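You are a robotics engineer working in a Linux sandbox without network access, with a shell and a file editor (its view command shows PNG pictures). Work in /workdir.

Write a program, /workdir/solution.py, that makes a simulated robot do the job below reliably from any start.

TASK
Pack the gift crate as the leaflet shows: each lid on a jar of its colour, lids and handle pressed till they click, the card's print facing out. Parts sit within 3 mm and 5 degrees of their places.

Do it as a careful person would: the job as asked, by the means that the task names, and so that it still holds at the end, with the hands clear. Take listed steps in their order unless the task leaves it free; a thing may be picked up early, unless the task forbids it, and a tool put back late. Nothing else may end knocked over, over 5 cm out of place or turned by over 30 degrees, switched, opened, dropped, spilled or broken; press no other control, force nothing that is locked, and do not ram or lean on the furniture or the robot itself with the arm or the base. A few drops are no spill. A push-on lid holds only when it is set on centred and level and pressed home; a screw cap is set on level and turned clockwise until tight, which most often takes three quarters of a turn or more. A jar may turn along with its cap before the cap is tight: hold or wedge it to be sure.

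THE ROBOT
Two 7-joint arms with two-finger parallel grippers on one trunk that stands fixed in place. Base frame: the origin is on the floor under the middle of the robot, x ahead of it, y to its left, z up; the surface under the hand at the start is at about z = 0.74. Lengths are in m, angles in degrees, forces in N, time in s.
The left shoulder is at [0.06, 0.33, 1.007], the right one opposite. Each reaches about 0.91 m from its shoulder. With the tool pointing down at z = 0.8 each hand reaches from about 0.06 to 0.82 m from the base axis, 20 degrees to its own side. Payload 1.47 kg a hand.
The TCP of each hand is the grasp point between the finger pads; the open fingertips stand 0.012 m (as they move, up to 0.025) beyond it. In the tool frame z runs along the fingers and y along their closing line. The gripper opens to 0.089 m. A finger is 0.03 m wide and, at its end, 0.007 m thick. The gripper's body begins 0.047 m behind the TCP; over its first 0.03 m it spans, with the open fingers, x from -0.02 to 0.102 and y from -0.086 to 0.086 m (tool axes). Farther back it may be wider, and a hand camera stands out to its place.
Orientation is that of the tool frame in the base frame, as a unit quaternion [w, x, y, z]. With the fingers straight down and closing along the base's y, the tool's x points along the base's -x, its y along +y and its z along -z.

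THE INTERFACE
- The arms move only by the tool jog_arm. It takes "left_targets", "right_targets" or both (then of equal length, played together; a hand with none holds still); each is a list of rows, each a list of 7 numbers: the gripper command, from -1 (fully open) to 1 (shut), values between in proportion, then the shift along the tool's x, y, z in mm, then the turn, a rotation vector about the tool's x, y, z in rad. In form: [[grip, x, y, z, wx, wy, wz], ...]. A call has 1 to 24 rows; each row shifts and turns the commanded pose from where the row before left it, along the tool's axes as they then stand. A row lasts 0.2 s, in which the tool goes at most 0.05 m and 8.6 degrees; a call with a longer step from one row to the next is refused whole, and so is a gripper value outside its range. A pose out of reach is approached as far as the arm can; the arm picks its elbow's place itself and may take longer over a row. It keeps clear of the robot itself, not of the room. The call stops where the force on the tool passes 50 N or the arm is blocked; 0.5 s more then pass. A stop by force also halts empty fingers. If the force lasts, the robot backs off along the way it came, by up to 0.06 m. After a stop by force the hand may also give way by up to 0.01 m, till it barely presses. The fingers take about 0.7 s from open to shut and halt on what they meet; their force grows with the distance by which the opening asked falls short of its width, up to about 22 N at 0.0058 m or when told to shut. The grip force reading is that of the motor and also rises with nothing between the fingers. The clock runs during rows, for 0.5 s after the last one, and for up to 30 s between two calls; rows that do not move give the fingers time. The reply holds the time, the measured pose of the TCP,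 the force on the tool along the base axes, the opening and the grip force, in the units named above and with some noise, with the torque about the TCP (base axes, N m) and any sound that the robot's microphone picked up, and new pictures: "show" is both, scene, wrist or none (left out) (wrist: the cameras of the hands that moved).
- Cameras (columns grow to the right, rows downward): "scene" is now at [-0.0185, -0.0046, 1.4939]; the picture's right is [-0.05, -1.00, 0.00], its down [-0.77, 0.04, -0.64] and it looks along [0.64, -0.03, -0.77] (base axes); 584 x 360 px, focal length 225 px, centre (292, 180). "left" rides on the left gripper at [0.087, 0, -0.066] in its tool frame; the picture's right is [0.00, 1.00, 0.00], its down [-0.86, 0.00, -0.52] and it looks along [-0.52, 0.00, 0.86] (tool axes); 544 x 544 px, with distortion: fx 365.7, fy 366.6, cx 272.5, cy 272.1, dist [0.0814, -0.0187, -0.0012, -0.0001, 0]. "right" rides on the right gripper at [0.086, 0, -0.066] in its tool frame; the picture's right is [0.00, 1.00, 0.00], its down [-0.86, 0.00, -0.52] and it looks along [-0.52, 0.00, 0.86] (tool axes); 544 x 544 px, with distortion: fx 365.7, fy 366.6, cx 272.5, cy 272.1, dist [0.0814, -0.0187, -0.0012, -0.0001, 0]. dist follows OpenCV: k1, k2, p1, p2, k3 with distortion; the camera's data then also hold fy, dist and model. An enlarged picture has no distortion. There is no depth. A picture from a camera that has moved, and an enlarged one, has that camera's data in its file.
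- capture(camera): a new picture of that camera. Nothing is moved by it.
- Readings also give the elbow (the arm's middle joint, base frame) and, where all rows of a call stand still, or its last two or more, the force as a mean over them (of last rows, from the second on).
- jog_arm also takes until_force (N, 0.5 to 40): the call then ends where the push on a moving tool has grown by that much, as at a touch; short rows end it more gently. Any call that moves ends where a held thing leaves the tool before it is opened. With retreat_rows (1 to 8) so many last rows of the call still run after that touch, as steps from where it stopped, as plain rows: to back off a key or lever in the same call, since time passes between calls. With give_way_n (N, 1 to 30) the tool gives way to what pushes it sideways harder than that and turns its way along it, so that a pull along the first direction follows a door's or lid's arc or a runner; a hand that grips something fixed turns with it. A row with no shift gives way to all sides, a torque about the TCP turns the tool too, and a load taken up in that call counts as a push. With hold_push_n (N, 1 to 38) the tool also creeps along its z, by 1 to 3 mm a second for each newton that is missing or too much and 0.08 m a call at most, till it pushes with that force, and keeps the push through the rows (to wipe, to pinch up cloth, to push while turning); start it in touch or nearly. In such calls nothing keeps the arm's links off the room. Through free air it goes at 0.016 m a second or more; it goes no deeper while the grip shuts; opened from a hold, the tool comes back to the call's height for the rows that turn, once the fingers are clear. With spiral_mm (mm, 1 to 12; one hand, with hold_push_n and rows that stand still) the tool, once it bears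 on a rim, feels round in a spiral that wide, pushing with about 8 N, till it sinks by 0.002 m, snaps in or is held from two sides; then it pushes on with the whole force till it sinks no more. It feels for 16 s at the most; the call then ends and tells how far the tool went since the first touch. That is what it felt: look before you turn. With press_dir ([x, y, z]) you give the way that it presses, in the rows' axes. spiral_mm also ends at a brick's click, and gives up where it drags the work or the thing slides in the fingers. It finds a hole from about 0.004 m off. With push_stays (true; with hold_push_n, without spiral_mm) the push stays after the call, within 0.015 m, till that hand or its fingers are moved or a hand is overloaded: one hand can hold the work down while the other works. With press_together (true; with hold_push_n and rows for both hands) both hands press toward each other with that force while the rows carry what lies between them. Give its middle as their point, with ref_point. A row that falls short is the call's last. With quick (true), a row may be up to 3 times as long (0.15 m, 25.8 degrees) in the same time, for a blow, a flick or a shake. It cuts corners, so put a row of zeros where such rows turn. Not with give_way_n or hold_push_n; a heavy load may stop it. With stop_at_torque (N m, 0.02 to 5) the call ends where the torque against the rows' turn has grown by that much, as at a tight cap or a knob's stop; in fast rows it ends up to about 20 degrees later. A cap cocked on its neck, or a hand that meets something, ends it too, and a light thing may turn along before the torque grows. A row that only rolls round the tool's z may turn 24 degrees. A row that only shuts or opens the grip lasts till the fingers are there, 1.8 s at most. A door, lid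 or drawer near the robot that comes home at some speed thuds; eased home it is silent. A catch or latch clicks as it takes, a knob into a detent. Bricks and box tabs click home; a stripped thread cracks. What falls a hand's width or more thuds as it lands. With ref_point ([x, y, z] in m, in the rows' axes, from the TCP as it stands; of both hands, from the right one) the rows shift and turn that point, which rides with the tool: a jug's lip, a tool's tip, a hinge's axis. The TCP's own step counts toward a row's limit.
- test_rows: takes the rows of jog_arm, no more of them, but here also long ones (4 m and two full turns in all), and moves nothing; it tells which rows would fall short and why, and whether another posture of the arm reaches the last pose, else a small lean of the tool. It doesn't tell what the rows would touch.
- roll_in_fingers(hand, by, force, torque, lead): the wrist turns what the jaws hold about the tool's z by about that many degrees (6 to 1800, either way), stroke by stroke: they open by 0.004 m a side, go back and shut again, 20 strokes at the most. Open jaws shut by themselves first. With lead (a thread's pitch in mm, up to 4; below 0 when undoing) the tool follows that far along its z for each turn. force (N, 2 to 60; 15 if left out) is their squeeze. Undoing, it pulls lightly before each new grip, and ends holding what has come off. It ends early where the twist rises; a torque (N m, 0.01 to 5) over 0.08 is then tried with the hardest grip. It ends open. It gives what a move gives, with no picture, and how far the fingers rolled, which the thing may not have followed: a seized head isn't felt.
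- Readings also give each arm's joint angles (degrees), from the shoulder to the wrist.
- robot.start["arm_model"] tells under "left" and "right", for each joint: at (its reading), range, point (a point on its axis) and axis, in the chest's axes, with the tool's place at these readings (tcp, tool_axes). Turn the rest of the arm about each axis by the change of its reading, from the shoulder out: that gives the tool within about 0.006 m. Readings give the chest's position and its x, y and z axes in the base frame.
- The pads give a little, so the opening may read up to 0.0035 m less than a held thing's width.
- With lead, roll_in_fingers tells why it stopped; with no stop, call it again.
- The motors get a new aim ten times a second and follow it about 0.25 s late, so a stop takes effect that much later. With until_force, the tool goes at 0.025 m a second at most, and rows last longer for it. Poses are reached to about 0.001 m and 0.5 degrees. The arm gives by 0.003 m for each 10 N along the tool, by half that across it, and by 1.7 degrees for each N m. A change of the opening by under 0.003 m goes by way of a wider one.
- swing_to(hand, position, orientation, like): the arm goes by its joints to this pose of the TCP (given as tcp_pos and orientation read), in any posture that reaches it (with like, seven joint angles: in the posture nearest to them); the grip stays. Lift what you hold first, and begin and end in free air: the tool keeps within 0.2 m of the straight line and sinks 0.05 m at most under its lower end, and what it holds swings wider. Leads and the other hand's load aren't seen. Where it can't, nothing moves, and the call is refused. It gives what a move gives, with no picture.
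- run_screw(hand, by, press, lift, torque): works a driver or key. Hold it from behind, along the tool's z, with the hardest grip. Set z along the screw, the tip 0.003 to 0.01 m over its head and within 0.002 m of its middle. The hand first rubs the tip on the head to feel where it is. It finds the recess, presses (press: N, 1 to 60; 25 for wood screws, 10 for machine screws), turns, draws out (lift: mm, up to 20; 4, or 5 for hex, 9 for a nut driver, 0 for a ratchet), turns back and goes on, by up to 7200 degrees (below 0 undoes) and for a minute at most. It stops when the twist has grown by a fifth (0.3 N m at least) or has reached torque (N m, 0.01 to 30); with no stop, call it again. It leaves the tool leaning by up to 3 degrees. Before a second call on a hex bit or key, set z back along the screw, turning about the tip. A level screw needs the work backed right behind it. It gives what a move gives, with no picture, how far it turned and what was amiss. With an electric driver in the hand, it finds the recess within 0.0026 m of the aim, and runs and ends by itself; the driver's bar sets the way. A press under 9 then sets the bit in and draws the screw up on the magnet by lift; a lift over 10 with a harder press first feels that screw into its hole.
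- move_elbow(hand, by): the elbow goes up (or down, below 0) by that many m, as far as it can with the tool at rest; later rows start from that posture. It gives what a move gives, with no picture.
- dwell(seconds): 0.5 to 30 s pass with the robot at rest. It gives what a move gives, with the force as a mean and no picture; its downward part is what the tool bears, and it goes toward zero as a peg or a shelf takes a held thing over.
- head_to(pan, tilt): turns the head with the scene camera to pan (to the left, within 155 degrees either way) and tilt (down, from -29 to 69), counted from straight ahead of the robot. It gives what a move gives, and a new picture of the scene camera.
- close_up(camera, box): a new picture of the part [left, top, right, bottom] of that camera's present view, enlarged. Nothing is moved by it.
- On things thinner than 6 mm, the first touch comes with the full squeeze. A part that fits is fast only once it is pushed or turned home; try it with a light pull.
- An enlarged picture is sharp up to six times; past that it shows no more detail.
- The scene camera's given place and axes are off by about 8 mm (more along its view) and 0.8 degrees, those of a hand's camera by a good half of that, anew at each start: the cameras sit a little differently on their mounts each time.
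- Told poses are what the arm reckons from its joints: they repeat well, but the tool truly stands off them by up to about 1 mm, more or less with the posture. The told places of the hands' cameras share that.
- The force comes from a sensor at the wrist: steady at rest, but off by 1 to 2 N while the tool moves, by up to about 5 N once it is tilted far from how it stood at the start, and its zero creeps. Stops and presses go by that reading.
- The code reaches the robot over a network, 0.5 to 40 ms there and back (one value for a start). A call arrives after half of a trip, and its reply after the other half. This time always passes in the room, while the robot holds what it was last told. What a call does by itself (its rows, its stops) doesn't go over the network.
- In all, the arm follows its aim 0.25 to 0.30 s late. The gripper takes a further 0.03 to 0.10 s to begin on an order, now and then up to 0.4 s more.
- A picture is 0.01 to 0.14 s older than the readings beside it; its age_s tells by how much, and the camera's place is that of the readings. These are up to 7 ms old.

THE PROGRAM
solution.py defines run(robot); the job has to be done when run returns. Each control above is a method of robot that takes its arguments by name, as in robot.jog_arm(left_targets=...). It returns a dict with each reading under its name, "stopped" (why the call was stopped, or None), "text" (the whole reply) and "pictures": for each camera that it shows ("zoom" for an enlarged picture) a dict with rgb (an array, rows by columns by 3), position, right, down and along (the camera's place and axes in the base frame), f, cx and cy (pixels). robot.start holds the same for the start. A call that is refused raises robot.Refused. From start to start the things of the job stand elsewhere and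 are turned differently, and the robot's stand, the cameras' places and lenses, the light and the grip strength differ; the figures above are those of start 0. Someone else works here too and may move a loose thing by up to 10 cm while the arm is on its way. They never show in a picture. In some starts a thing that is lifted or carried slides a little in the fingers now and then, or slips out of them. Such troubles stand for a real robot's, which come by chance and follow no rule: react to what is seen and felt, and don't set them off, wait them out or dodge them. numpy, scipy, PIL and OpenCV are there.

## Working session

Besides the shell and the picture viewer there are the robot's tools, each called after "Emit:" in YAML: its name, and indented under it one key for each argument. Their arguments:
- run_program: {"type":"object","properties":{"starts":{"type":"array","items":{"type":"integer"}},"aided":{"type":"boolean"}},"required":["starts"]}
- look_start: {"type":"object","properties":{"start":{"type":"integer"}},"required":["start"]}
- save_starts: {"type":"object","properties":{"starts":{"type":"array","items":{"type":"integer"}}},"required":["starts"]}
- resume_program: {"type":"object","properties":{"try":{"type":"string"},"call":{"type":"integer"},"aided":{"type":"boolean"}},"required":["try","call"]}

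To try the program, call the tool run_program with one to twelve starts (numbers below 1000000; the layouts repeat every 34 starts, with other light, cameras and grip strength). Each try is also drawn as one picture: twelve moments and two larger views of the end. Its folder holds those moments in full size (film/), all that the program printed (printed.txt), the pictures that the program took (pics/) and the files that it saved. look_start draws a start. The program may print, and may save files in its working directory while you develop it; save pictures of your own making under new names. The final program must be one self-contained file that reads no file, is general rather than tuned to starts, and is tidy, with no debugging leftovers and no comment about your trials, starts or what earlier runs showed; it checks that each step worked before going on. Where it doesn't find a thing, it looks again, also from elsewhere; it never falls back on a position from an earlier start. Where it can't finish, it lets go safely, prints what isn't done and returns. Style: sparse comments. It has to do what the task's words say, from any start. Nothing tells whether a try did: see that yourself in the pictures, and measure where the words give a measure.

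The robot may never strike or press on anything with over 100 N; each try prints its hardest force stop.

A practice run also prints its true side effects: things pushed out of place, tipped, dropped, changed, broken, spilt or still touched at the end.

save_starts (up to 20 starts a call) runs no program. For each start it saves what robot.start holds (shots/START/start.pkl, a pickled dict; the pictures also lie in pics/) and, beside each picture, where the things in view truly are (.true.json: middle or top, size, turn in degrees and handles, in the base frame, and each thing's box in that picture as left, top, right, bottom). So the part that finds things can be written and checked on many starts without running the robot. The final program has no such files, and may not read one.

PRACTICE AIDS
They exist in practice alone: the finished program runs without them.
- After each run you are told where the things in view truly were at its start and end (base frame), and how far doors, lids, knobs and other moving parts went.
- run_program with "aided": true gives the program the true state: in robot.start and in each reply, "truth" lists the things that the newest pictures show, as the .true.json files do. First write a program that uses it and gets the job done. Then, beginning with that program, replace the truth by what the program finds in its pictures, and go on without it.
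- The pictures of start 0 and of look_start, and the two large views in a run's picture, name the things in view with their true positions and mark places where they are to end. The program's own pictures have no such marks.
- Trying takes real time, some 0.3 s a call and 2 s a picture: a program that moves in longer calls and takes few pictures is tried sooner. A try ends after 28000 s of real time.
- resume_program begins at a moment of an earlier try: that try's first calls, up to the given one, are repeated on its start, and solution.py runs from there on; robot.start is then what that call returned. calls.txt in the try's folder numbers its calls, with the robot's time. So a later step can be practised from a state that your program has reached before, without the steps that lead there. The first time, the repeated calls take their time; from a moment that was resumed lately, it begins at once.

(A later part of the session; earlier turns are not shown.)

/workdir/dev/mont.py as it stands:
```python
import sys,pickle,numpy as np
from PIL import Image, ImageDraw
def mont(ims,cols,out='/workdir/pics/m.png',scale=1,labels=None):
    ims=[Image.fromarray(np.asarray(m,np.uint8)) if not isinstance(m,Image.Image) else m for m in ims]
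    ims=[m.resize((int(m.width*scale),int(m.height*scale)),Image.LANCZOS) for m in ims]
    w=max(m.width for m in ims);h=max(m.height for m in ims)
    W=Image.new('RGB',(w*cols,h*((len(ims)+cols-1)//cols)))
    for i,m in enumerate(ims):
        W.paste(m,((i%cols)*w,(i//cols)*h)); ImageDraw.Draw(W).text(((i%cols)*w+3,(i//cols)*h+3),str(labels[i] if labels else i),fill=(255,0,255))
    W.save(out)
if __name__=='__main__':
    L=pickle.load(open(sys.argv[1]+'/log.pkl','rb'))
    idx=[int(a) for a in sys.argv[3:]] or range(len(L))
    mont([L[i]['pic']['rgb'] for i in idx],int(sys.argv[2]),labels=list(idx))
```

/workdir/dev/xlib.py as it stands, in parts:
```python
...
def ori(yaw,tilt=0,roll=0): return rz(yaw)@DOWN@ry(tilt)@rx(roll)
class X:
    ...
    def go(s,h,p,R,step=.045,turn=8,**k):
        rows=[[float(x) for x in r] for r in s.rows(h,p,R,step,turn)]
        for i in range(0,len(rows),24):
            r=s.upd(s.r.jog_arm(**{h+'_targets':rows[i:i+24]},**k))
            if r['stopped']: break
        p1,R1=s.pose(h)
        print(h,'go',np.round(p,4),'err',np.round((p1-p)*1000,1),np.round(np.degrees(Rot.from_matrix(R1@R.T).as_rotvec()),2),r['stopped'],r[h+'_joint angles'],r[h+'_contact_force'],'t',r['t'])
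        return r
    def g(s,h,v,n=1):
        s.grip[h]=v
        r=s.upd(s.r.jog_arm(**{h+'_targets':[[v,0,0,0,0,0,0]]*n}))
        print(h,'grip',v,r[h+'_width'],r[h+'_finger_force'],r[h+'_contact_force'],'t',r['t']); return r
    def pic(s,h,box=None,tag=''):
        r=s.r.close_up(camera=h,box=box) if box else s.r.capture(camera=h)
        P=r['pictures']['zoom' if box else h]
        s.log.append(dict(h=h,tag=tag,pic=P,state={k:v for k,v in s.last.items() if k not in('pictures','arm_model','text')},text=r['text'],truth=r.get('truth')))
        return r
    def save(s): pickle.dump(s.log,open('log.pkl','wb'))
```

View /workdir/pics/m.png

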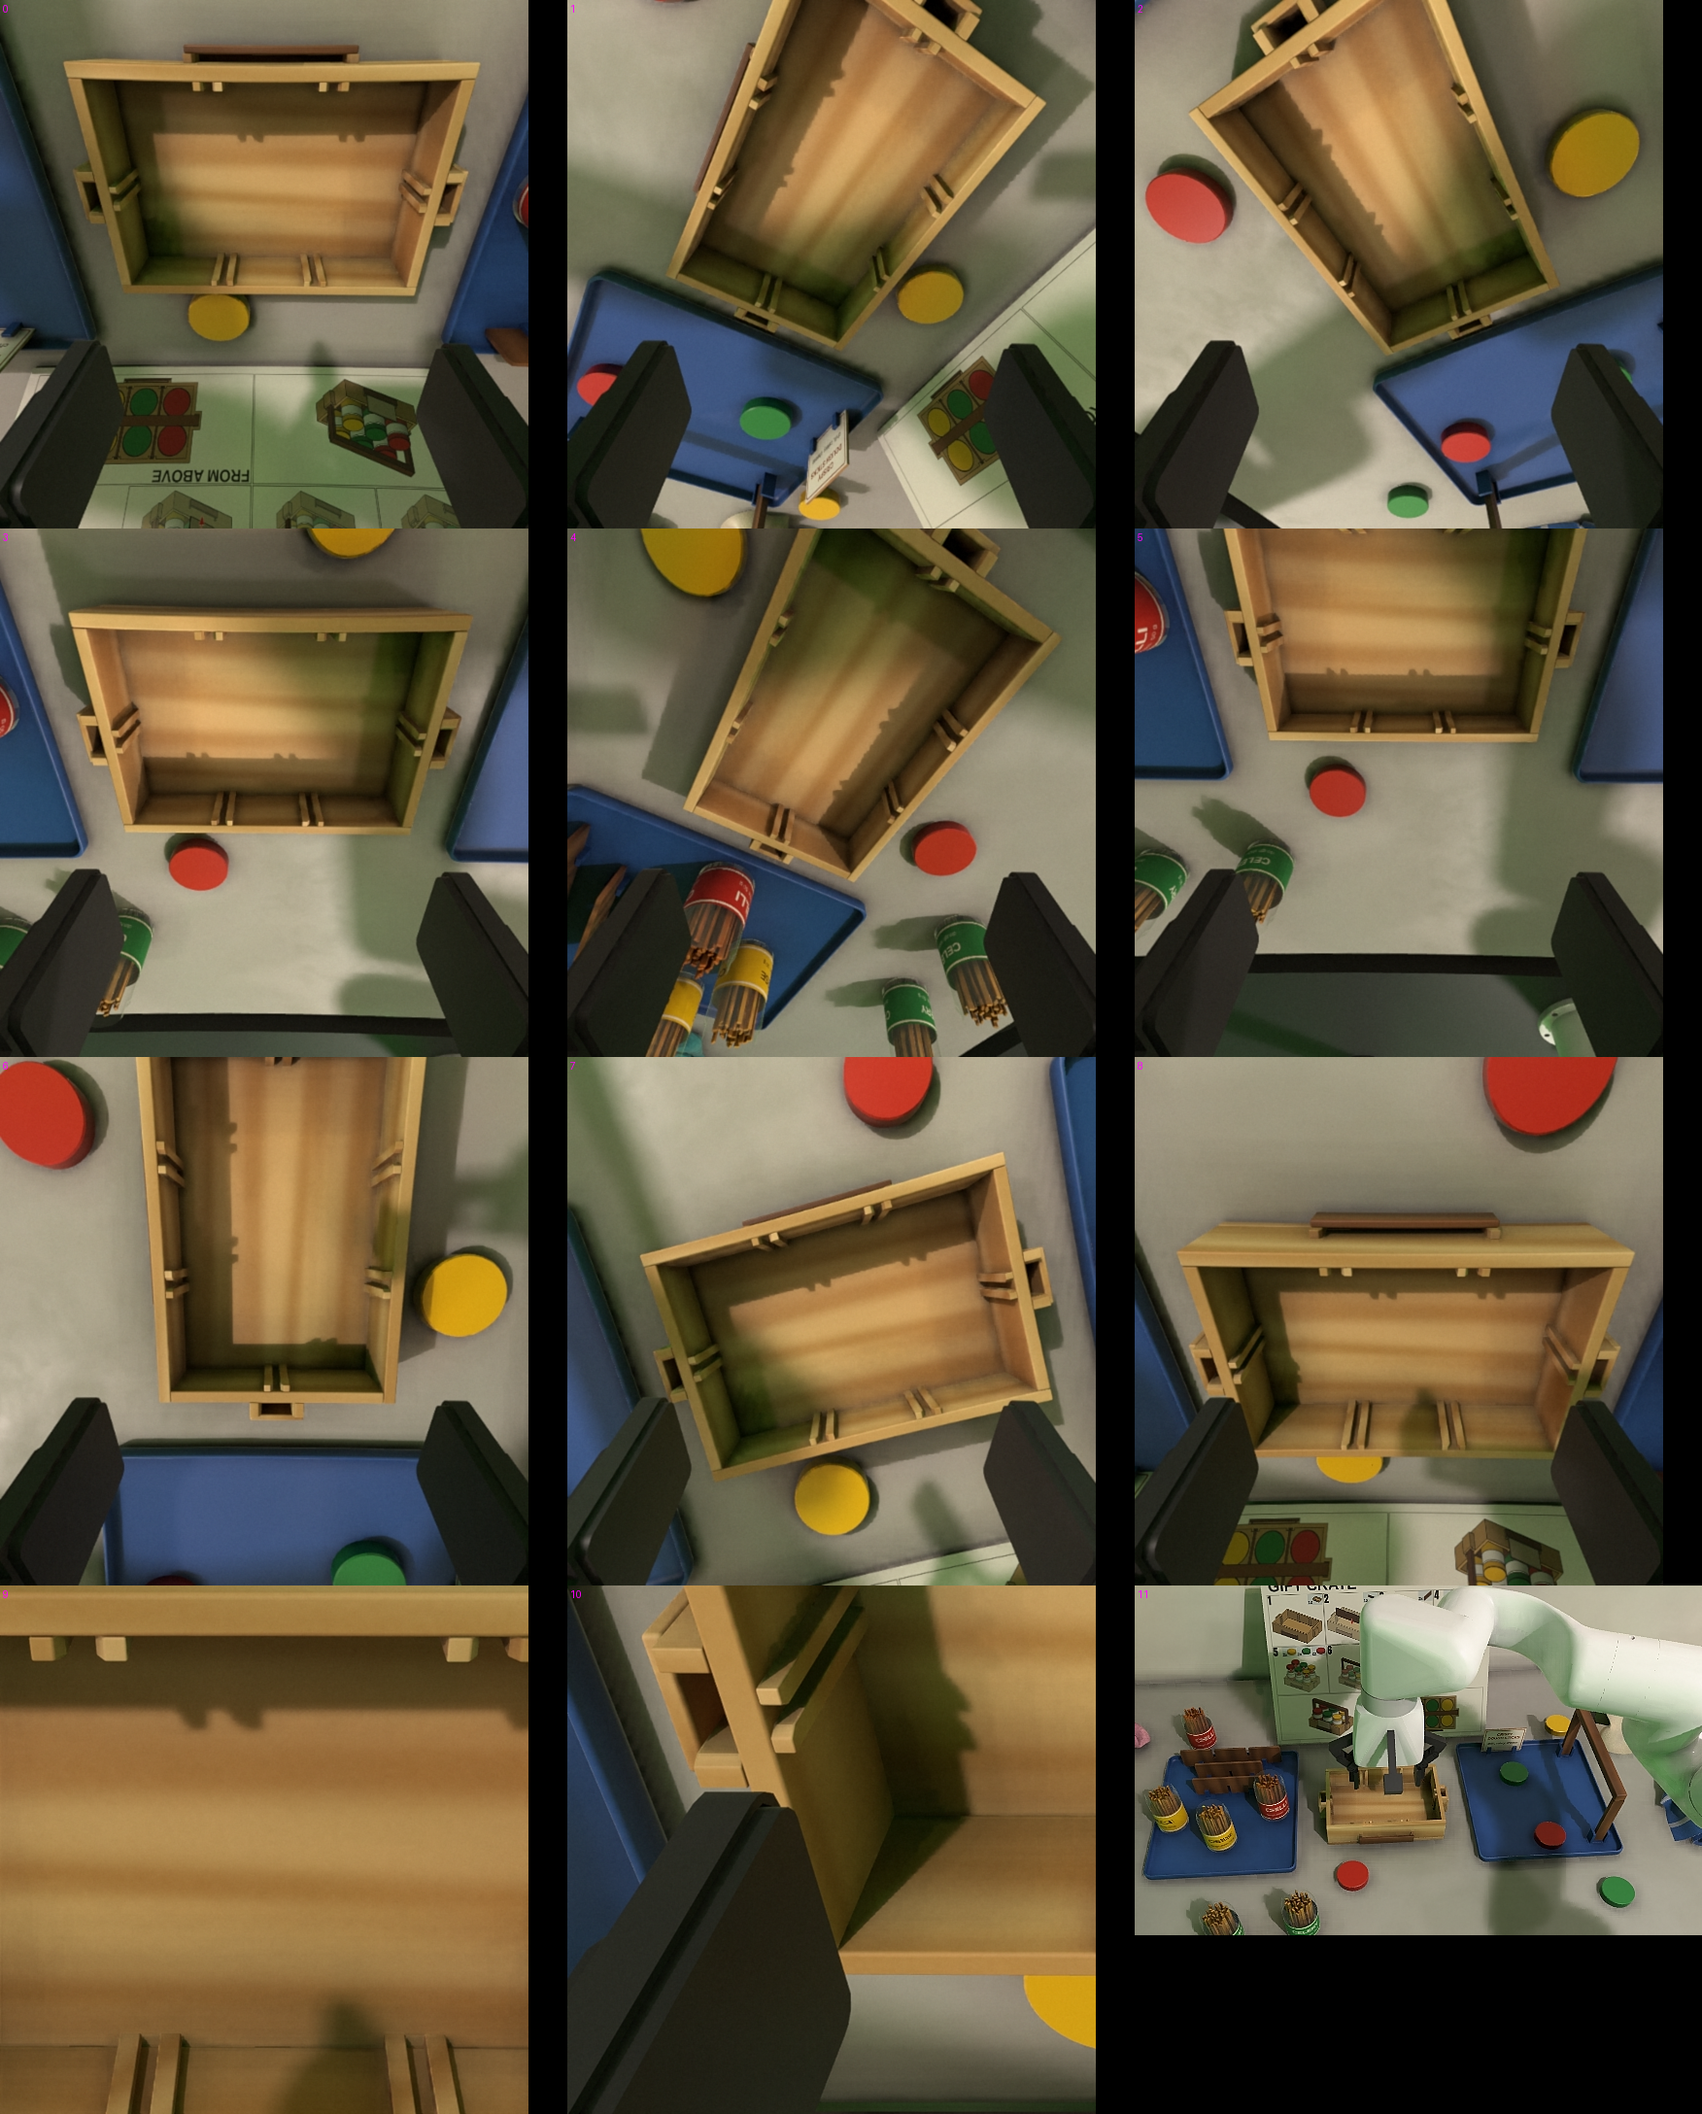

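```bash
cd /workdir/dev; cat > e2.py <<'EOF'
def run(robot):
    x=X(robot)
    h='right'
    x.go(h,[.45,-.35,1.03],ori(-20))
    h='left'
    x.go(h,[.64,.22,.90],ori(20)); x.pic(h)
    x.go(h,[.66,.22,.88],ori(0,-20)); x.pic(h)
    x.go(h,[.68,.22,.89],ori(90,0)); x.pic(h)
    x.go(h,[.68,.22,.89],ori(160,0)); x.pic(h)
    x.go(h,[.58,-.06,.93],ori(160,0)); x.pic(h)
    x.go(h,[.58,-.06,.93],ori(90,0)); x.pic(h)
    x.go(h,[.58,-.06,.93],ori(0,0)); x.pic(h)
    x.go(h,[.42,.14,.90],ori(90,0)); x.pic(h)
    x.go(h,[.367,.16,.85],ori(90,-35)); x.pic(h)
    x.pic(h,[150,150,390,390])
    x.go(h,[.42,.14,1.0],ori(90,0))
    h='right'
    x.go(h,[.60,-.42,.98],ori(-90,0)); x.pic(h)
    x.go(h,[.62,-.42,.93],ori(-90,-20)); x.pic(h)
    x.go(h,[.62,-.45,.98],ori(-150,0)); x.pic(h)
    x.go(h,[.60,-.45,.98],ori(-20,0)); x.pic(h)
    x.go(h,[.68,-.304,.86],ori(-20,0)); x.pic(h)
    x.go(h,[.72,-.304,.88],ori(-90,0)); x.pic(h)
    x.go(h,[.60,-.3,1.0],ori(-160,0))
    x.go(h,[.42,-.18,.98],ori(-270,0))
    x.go(h,[.42,-.18,.98],ori(-270,-45));x.pic(h)
    x.g('left',0.0);x.pic(h)
    x.g('left',1);x.pic(h)
    x.go('left',[.42,.14,1.0],ori(0,0));x.pic(h)
    x.g('left',-0.2);x.pic(h)
    x.g('left',-1);x.pic(h)
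    x.save()
EOF
cat xlib.py e2.py > ../solution.py
```

```text
(no output)
```

Emit:
run_program:
  starts: [11]

```text
start 11: the program ran to its end; ended at 54 s after 47 calls; force stops 0; side effects: none; picture: runs/005_start11/film.png
truly, at the start (base frame, m): gift crate middle [0.59, -0.06, 0.764], turned -90.0 degrees; long divider middle [0.728, 0.22, 0.766], turned -90.0 degrees; short divider middle [0.654, 0.22, 0.766], turned 0.0 degrees; short divider middle [0.691, 0.22, 0.766], turned 0.0 degrees; chilli jar middle [0.605, 0.136, 0.786], turned 26.0 degrees; chilli jar middle [0.793, 0.286, 0.782], turned 39.0 degrees; celery jar middle [0.355, 0.198, 0.782], turned -130.0 degrees; celery jar middle [0.367, 0.082, 0.782], turned -160.0 degrees; cheese jar middle [0.589, 0.314, 0.786], turned 157.0 degrees; cheese jar middle [0.543, 0.225, 0.786], turned 22.0 degrees; gift card middle [0.732, -0.304, 0.774], turned -90.0 degrees; red lid middle [0.514, -0.346, 0.75], turned -90.0 degrees; red lid middle [0.456, 0.001, 0.746], turned 114.0 degrees; green lid middle [0.396, -0.428, 0.746], turned -83.0 degrees; green lid middle [0.664, -0.315, 0.75], turned 6.0 degrees; yellow lid middle [0.714, -0.102, 0.746], turned -172.0 degrees
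truly, at the end (base frame, m): gift crate middle [0.59, -0.06, 0.764], turned -90.0 degrees; long divider middle [0.728, 0.22, 0.766], turned -90.0 degrees; short divider middle [0.654, 0.22, 0.766], turned 0.0 degrees; short divider middle [0.691, 0.22, 0.766], turned 0.0 degrees; chilli jar middle [0.605, 0.136, 0.786], turned 26.0 degrees; chilli jar middle [0.793, 0.286, 0.782], turned 39.0 degrees; celery jar middle [0.355, 0.198, 0.782], turned -130.0 degrees; celery jar middle [0.367, 0.082, 0.782], turned -160.0 degrees; cheese jar middle [0.589, 0.314, 0.786], turned 157.0 degrees; cheese jar middle [0.543, 0.225, 0.786], turned 22.0 degrees; gift card middle [0.732, -0.304, 0.774], turned -90.0 degrees; red lid middle [0.514, -0.346, 0.75], turned -90.0 degrees; red lid middle [0.456, 0.001, 0.746], turned 114.0 degrees; green lid middle [0.396, -0.428, 0.746], turned -83.0 degrees; green lid middle [0.664, -0.315, 0.75], turned 6.0 degrees; yellow lid middle [0.714, -0.102, 0.746], turned -172.0 degrees
eft go [ 0.58 -0.06  0.93] err [ 0.  -0.2 -0.4] [-0.23  0.04 -0.04] None [61.1, 44.9, -40.5, 67.4, 28.3, 77.1, 3.1] [0.1, 0.1, 0.5] t 12.2
left go [ 0.58 -0.06  0.93] err [-0.3  0.2 -0.6] [ 0.49 -0.    0.  ] None [54.5, 41.9, -28.3, 67.4, 18.7, 75.3, -62.4] [0.1, 0.0, 0.0] t 14.7
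left go [ 0.58 -0.06  0.93] err [0.5 0.6 0.3] [-0.11  0.    0.  ] None [44.3, 39.1, -11.8, 68.4, 7.8, 73.3, -147.2] [-0.1, -0.1, 0.2] t 17.6
left go [0.42 0.14 0.9 ] err [-1.3 -1.   0.7] [-0.16  0.   -0.16] None [53.8, -7.8, -25.4, 136.3, -4.1, 50.8, -58.9] [-0.3, 0.5, 0.3] t 20.7
left go [0.367 0.16  0.85 ] err [1.  0.7 0.9] [ 0.41 -0.02  0.08] None [58.8, 6.9, -15.2, 131.3, -24.7, 69.7, -32.1] [-0.9, 0.2, -0.2] t 22.4
left go [0.42 0.14 1.  ] err [ 0.4 -0.1 -0.3] [-0.24  0.08 -0.16] None [57.1, -14.7, -26.8, 125.1, -6.8, 68.2, -56.5] [0.3, 0.0, -0.2] t 24.1
right go [ 0.6  -0.42  0.98] err [-0.4 -0.6  0.2] [-0.24  0.24 -0.16] None [113.2, -35.1, -105.1, 94.7, -34.8, 77.7, -76.3] [0.1, 0.0, -0.1] t 26.4
right go [ 0.62 -0.42  0.93] err [0.1 0.  0.6] [ 0.21 -0.41 -0.01] None [128.5, -34.9, -116.5, 97.0, -52.4, 76.7, -64.0] [0.6, 0.6, -0.1] t 27.6
right go [ 0.62 -0.45  0.98] err [ 0.6  0.4 -0.8] [-0.09  0.33 -0.09] None [122.1, -33.1, -118.5, 87.7, -29.5, 77.1, -23.5] [0.1, 0.0, 0.0] t 29.8
right go [ 0.6  -0.45  0.98] err [-0.9 -0.2 -0.1] [ 0.21 -0.15  0.3 ] None [108.3, -47.7, -94.0, 92.3, -47.7, 85.2, -143.0] [0.1, -0.1, 0.4] t 33.9
right go [ 0.68  -0.304  0.86 ] err [ 1.4 -1.4 -0.7] [-0.32  0.17 -0.62] None [138.8, -59.9, -109.8, 81.5, -56.6, 78.0, -128.3] [0.1, -0.3, 0.0] t 35.5
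right go [ 0.72  -0.304  0.88 ] err [-0.5  0.4 -0.3] [-0.    0.16  0.49] None [149.8, -58.5, -119.6, 66.7, -48.9, 79.7, -66.4] [-0.1, -0.3, 0.0] t 38.0
right go [ 0.6 -0.3  1. ] err [-1.   0.3 -1.1] [-0.01 -0.58  0.04] None [128.3, -24.5, -113.4, 96.0, -23.5, 74.5, -0.7] [0.0, -0.3, -0.3] t 40.5
right go [ 0.42 -0.18  0.98] err [0.7 0.9 2.1] [-0.16 -0.   -0.49] None [129.3, 37.6, -119.4, 128.5, 33.3, 75.1, 84.7] [-0.1, -0.4, -0.1] t 43.9
right go [ 0.42 -0.18  0.98] err [ 0.1  0.1 -0.1] [0.44 0.18 0.42] None [135.2, 21.9, -140.8, 139.1, 59.9, 79.4, 57.2] [-0.6, 0.3, -0.4] t 45.7
left grip 0.0 0.044 0.0 [0.0, -0.1, 0.5] t 46.9
left grip 1 0.0 17.2 [0.0, 0.0, 0.3] t 48.1
left go [0.42 0.14 1.  ] err [0.2 0.2 1. ] [0.11 0.11 0.  ] None [69.1, -16.7, -37.2, 124.8, -10.8, 69.1, -143.0] [0.3, 0.0, 0.6] t 51.1
left grip -0.2 0.0528 0.0 [-0.3, 0.1, 0.5] t 52.3
left grip -1 0.0888 0.0 [-0.2, 0.0, 0.2] t 53.5
```

```bash
cd /workdir; python3 dev/mont.py runs/005_start11 3 0 1 2 3 7 8 9 10 11; cp pics/m.png pics/m0.png; python3 dev/mont.py runs/005_start11 3 12 14 15 16 17 18 19 20 21
```

```text
(no output)
```

View /workdir/pics/m0.png

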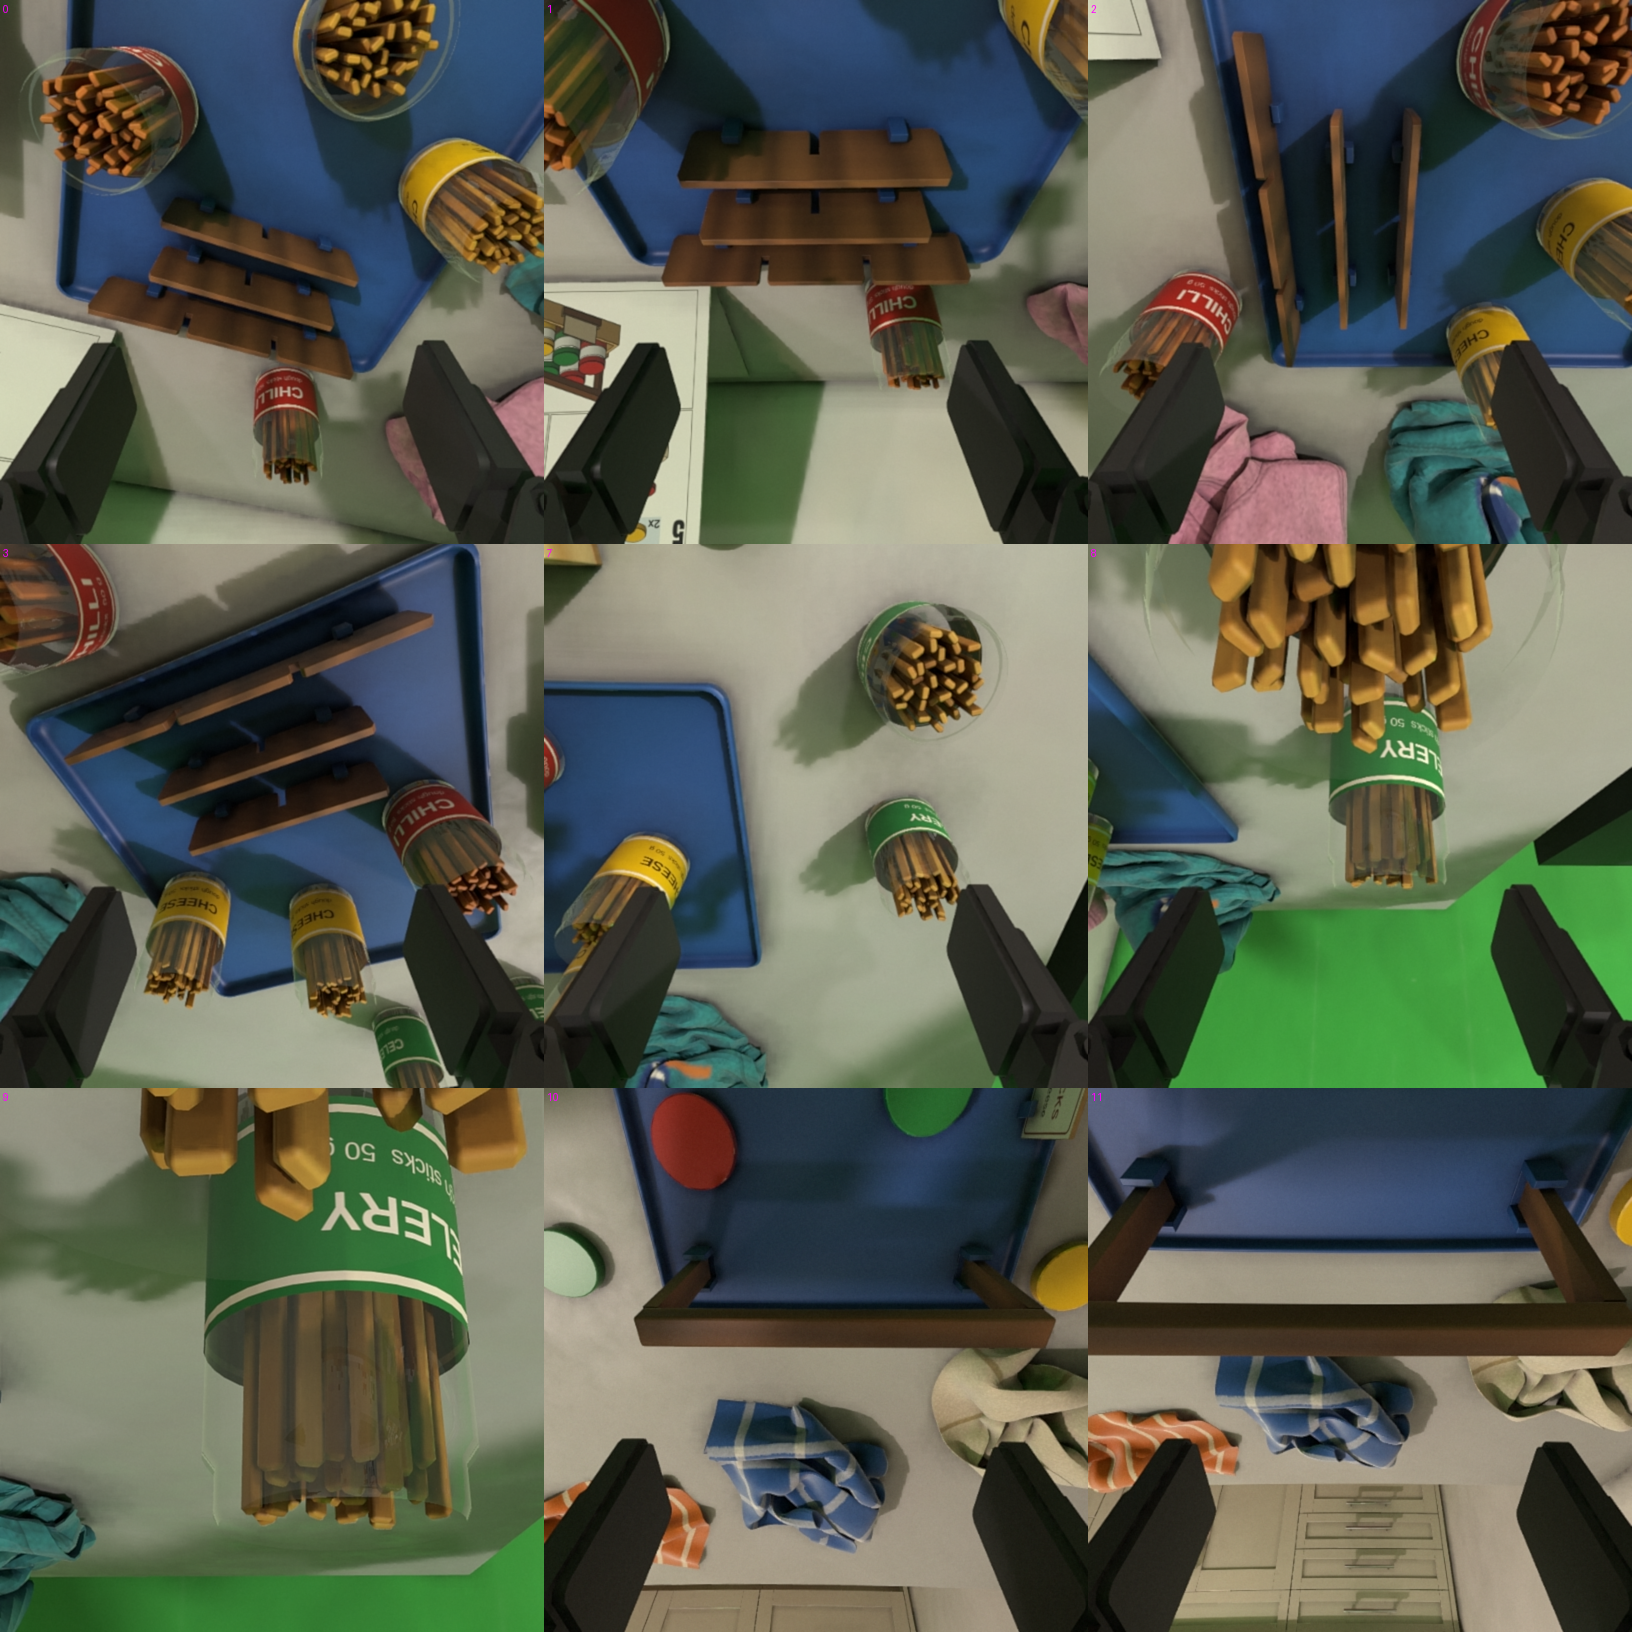

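View /workdir/pics/m.png

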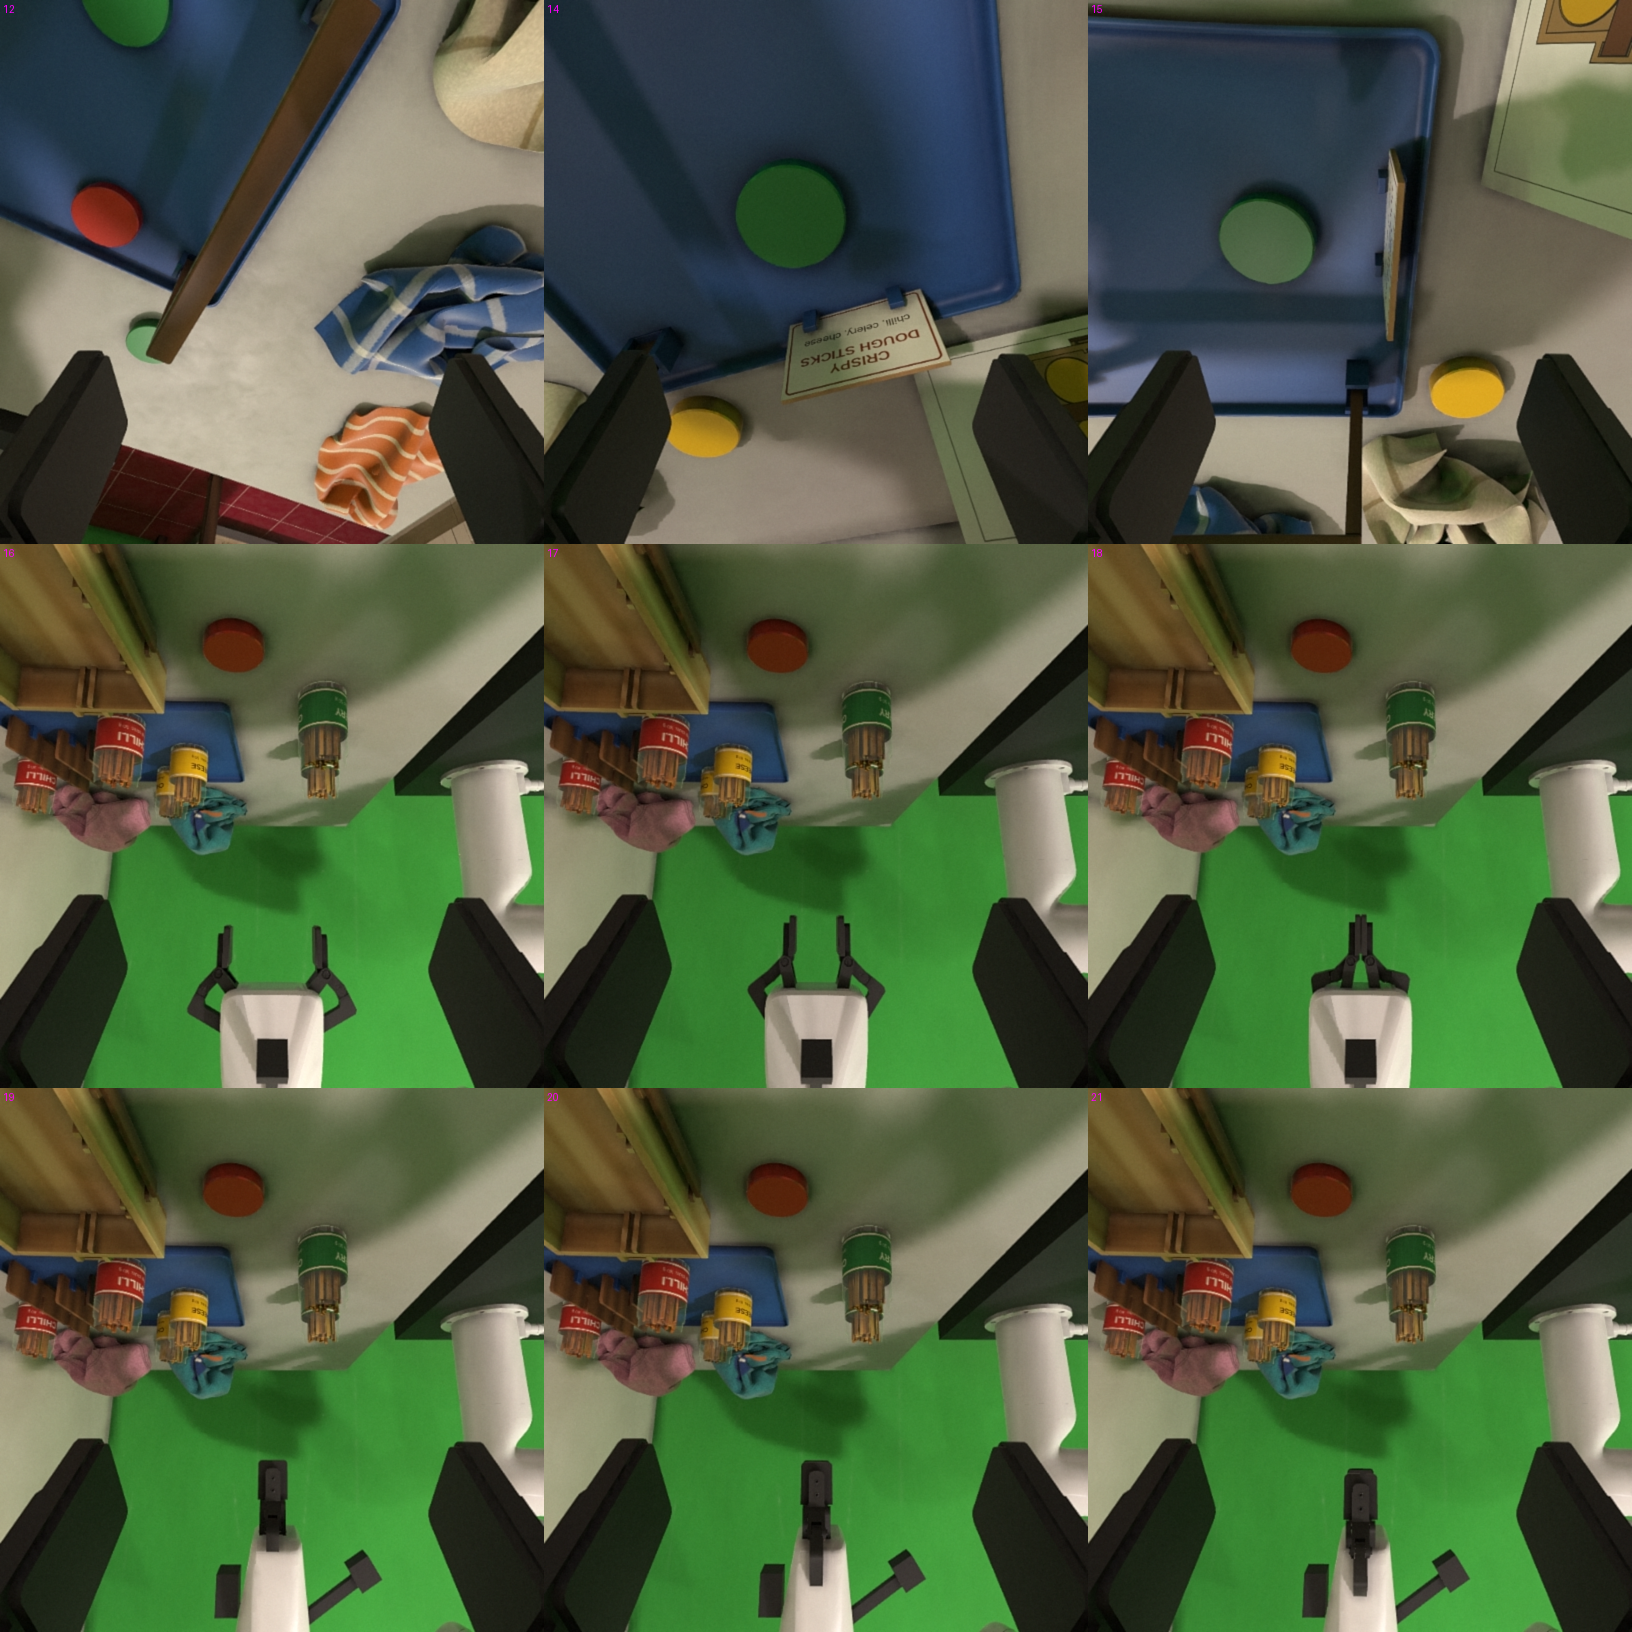

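```bash
cd /workdir/dev; cat > off.py <<'EOF'
import numpy as np, pickle, cv2
from scipy.spatial.transform import Rotation as Rot
from scipy.optimize import least_squares
from mont import mont
np.set_printoptions(suppress=True,linewidth=200)
def load(r): return pickle.load(open(f'/workdir/runs/{r}/log.pkl','rb'))
def campose(P,d=np.zeros(6)):
    R=np.array([P['right'],P['down'],P['along']]).T
    U,_,V=np.linalg.svd(R);R=U@V
    return np.array(P['position'])+R@d[:3], R@Rot.from_rotvec(d[3:6]).as_matrix()
def KD(P): return np.array([[P['f'],0,P['cx']],[0,P.get('fy',P['f']),P['cy']],[0,0,1.]]),np.array(P.get('dist',np.zeros(5)),float)
def proj(P,X,d=np.zeros(6)):
    p,R=campose(P,d);c=(np.atleast_2d(X)-p)@R
    x,y=c[:,0]/c[:,2],c[:,1]/c[:,2];k1,k2,p1,p2,_=P.get('dist',np.zeros(5));r2=x*x+y*y;s=1+k1*r2+k2*r2*r2
    xd=x*s+2*p1*x*y+p2*(r2+2*x*x);yd=y*s+p1*(r2+2*y*y)+2*p2*x*y
    return np.c_[P['f']*xd+P['cx'],P.get('fy',P['f'])*yd+P['cy']]
def ray(P,uv,d=np.zeros(6)):
    K,D=KD(P);n=cv2.undistortPoints(np.array(uv,float).reshape(-1,1,2),K,D).reshape(-1,2)
    p,R=campose(P,d);v=np.c_[n,np.ones(len(n))]@R.T
    return p,v/np.linalg.norm(v,axis=1)[:,None]
def ortho(P,d,o,ex,ey,w,h,res):
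    u,v=np.meshgrid(np.arange(int(w/res))*res,np.arange(int(h/res))*res)
    X=np.array(o)+u[...,None]*np.array(ex)+v[...,None]*np.array(ey)
    uv=proj(P,X.reshape(-1,3),d).reshape(*u.shape,2).astype(np.float32)
    return cv2.remap(P['rgb'],uv[...,0],uv[...,1],cv2.INTER_CUBIC)
EOF
cat > cal0.py <<'EOF'
from off import *
A=load('004_start11');B=load('005_start11')
views=[('right',A[i]['pic']) for i in (0,1,2,3,4,6,7,8)]+[('left',B[i]['pic']) for i in (4,5,6)]
def model(q):
    x,y,a,L,W,H,T=q
    E=[]
    for l,w,sg in((L,W,1),(L-T,W-T,-1)):
        for s in(-1,1):
            for t in np.linspace(-.9,.9,30):
                E.append([t*l,s*w,H,1,0,0]);E.append([s*l,t*w,H,0,1,0])
    E=np.array(E);R=Rot.from_euler('z',a).as_matrix()
    return E[:,:3]@R.T+[x,y,0],E[:,3:]@R.T
# manual corner seeds
seed={0:[(66,64),(494,64),(428,303),(126,303)],3:[(71,87),(485,91),(424,313),(128,313)]}
for i,uv in seed.items():
    p,v=ray(views[i][1],uv);print(p+v*((.788-p[2])/v[:,2])[:,None])
ims=[]
for h,P in views[:1]+views[3:4]+views[8:9]+views[10:]:
    ims.append(ortho(P,np.zeros(6),[.59+.09,-.06+.13,.788],[0,-1,0],[-1,0,0],.26,.18,.0004))
mont(ims,2)
EOF
python3 cal0.py
```

```text
[[ 0.52080156 -0.15948729  0.788     ]
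 [ 0.52129196  0.0464116   0.788     ]
 [ 0.66251539  0.04730657  0.788     ]
 [ 0.66232835 -0.16177471  0.788     ]]
[[ 0.66613367  0.03959219  0.788     ]
 [ 0.66492553 -0.16641273  0.788     ]
 [ 0.5259599  -0.16778879  0.788     ]
 [ 0.52545232  0.041086    0.788     ]]
```

View /workdir/pics/m.png

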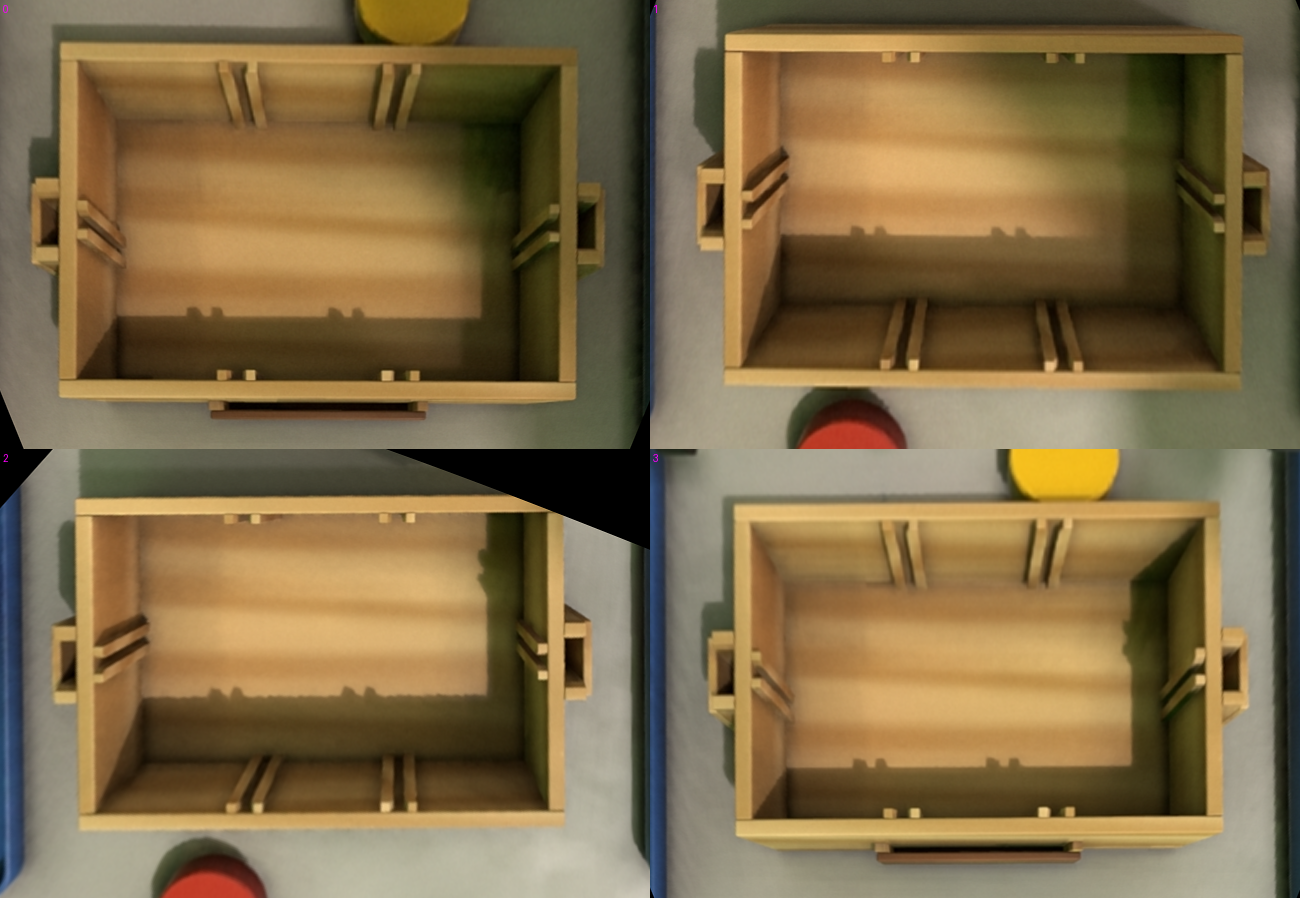

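```bash
cd /workdir/dev; cat > cal0.py <<'EOF'
from off import *
A=load('004_start11');B=load('005_start11')
views=[('right',A[i]['pic']) for i in (0,1,2,3,4,6,7,8)]+[('left',B[i]['pic']) for i in (4,5,6)]
def model(q):
    x,y,a,L,W,T=q;H=.788
    E=[]
    for l,w in((L,W),(L-T,W-T)):
        for s in(-1,1):
            for t in np.linspace(-.93,.93,40):
                E.append([s*w,t*l,H,0,1,0]);E.append([t*w,s*l,H,1,0,0])
    E=np.array(E);R=Rot.from_euler('z',a).as_matrix()
    return E[:,:3]@R.T+[x,y,0],E[:,3:]@R.T
def match(P,X,T,d,reach):
    uv=proj(P,X,d);t=proj(P,X+1e-4*T,d)-uv;t/=np.linalg.norm(t,axis=1)[:,None];n=t[:,::-1]*[1,-1]
    o=np.arange(-reach-1,reach+1.01,.5);im=cv2.GaussianBlur(P['rgb'].astype(np.float32),(0,0),.7);pr=0
    for k in(-2,-1,0,1,2):
        m=(uv[:,None]+o[None,:,None]*n[:,None]+k*t[:,None]).astype(np.float32)
        pr=pr+cv2.remap(im,m[...,0],m[...,1],cv2.INTER_CUBIC)/5
    g=np.linalg.norm(pr[:,2:]-pr[:,:-2],axis=2);o=o[1:-1]
    i=np.argmax(g,1).clip(1,len(o)-2);r=np.arange(len(i));a,b,c=g[r,i-1],g[r,i],g[r,i+1]
    off=o[i]+.25*(a-c)/np.minimum(a-2*b+c,-1e-6)
    ok=(b>=a)&(b>=c)&(b>5)&(uv>5).all(1)&(uv<539).all(1)
    return ok,uv+off[:,None]*n,n
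def G(P):
    im=cv2.GaussianBlur(P['rgb'].astype(np.float32),(0,0),1.2)
    return np.minimum(np.sqrt((cv2.Sobel(im,-1,1,0)**2+cv2.Sobel(im,-1,0,1)**2).sum(2)),80)
q=np.array([.59,-.06,0,.1,.068,.006]);D={}
import itertools
for h in('left','right'):
    X,T=model(q);best=[]
    vs=[(P,G(P)) for a,P in views if a==h]
    for d in itertools.product(*[np.arange(-.010,.0101,.001)]*3):
        d=np.r_[d,0,0,0];s=0
        for P,g in vs[:4]:
            uv=np.round(proj(P,X[::3],d)).astype(int).clip(0,543);s+=g[uv[:,1],uv[:,0]].sum()
        best.append((s,tuple(d)))
    D[h]=np.array(max(best)[1]);print(h,D[h])
x=np.r_[q,D['left'],D['right'],0]
for reach in(5,4,3,2,2):
    X,T=model(x[:6]);M=[match(P,X,T,x[6:12] if h=='left' else x[12:18],reach) for h,P in views]
    def res(x,sep=False):
        X,T=model(x[:6]);r=[((proj(P,X[ok],x[6:12] if h=='left' else x[12:18])-uv[ok])*n[ok]).sum(1) for (h,P),(ok,uv,n) in zip(views,M)]
        return r if sep else np.concatenate(r)
    x=least_squares(res,x,loss='cauchy',f_scale=.7,x_scale=.001).x
    print(np.round(x[:6]*1000,2),np.round(x[6:9]*1000,2),np.round(np.degrees(x[9:12]),2),np.round(x[12:15]*1000,2),np.round(np.degrees(x[15:18]),2))
print([(len(r),round(np.median(abs(r)),2)) for r in res(x,True)])
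pickle.dump({'left':x[6:12],'right':x[12:18]},open('cal11.pkl','wb'))
EOF
python3 cal0.py
```

```text
left [ 0.004 -0.002 -0.002  0.     0.     0.   ]
right [-0.009  0.004  0.01   0.     0.     0.   ]
[590.18 -60.07 -11.12 100.68  68.22   6.5 ] [ 3.23 -3.55 -2.08] [-0.39  0.01  1.24] [-2.45  3.09  9.13] [-0.23 -1.48 -0.28]
[590.07 -60.09 -21.63 100.97  68.07   6.5 ] [ 3.2  -3.2  -2.88] [-0.39 -0.12  1.84] [1.7  4.38 8.7 ] [ 0.02 -2.46 -0.2 ]
[589.98 -60.06 -22.98 101.03  68.04   6.55] [ 2.99 -2.95 -2.94] [-0.34 -0.08  1.89] [2.4  5.16 8.73] [ 0.19 -2.64 -0.2 ]
[589.93 -60.05 -22.27 101.04  68.1    6.57] [ 2.21 -2.4  -2.91] [-0.21  0.06  1.98] [1.85 5.23 8.64] [ 0.19 -2.51 -0.25]
[589.93 -60.05 -22.52 101.16  68.19   6.57] [ 2.39 -2.41 -3.22] [-0.23  0.02  1.99] [1.9  5.26 8.37] [ 0.19 -2.52 -0.24]
[(163, np.float64(0.41)), (197, np.float64(0.68)), (182, np.float64(1.09)), (225, np.float64(0.35)), (154, np.float64(0.61)), (100, np.float64(1.21)), (132, np.float64(1.1)), (139, np.float64(0.42)), (197, np.float64(0.24)), (238, np.float64(0.42)), (228, np.float64(0.56))]
```

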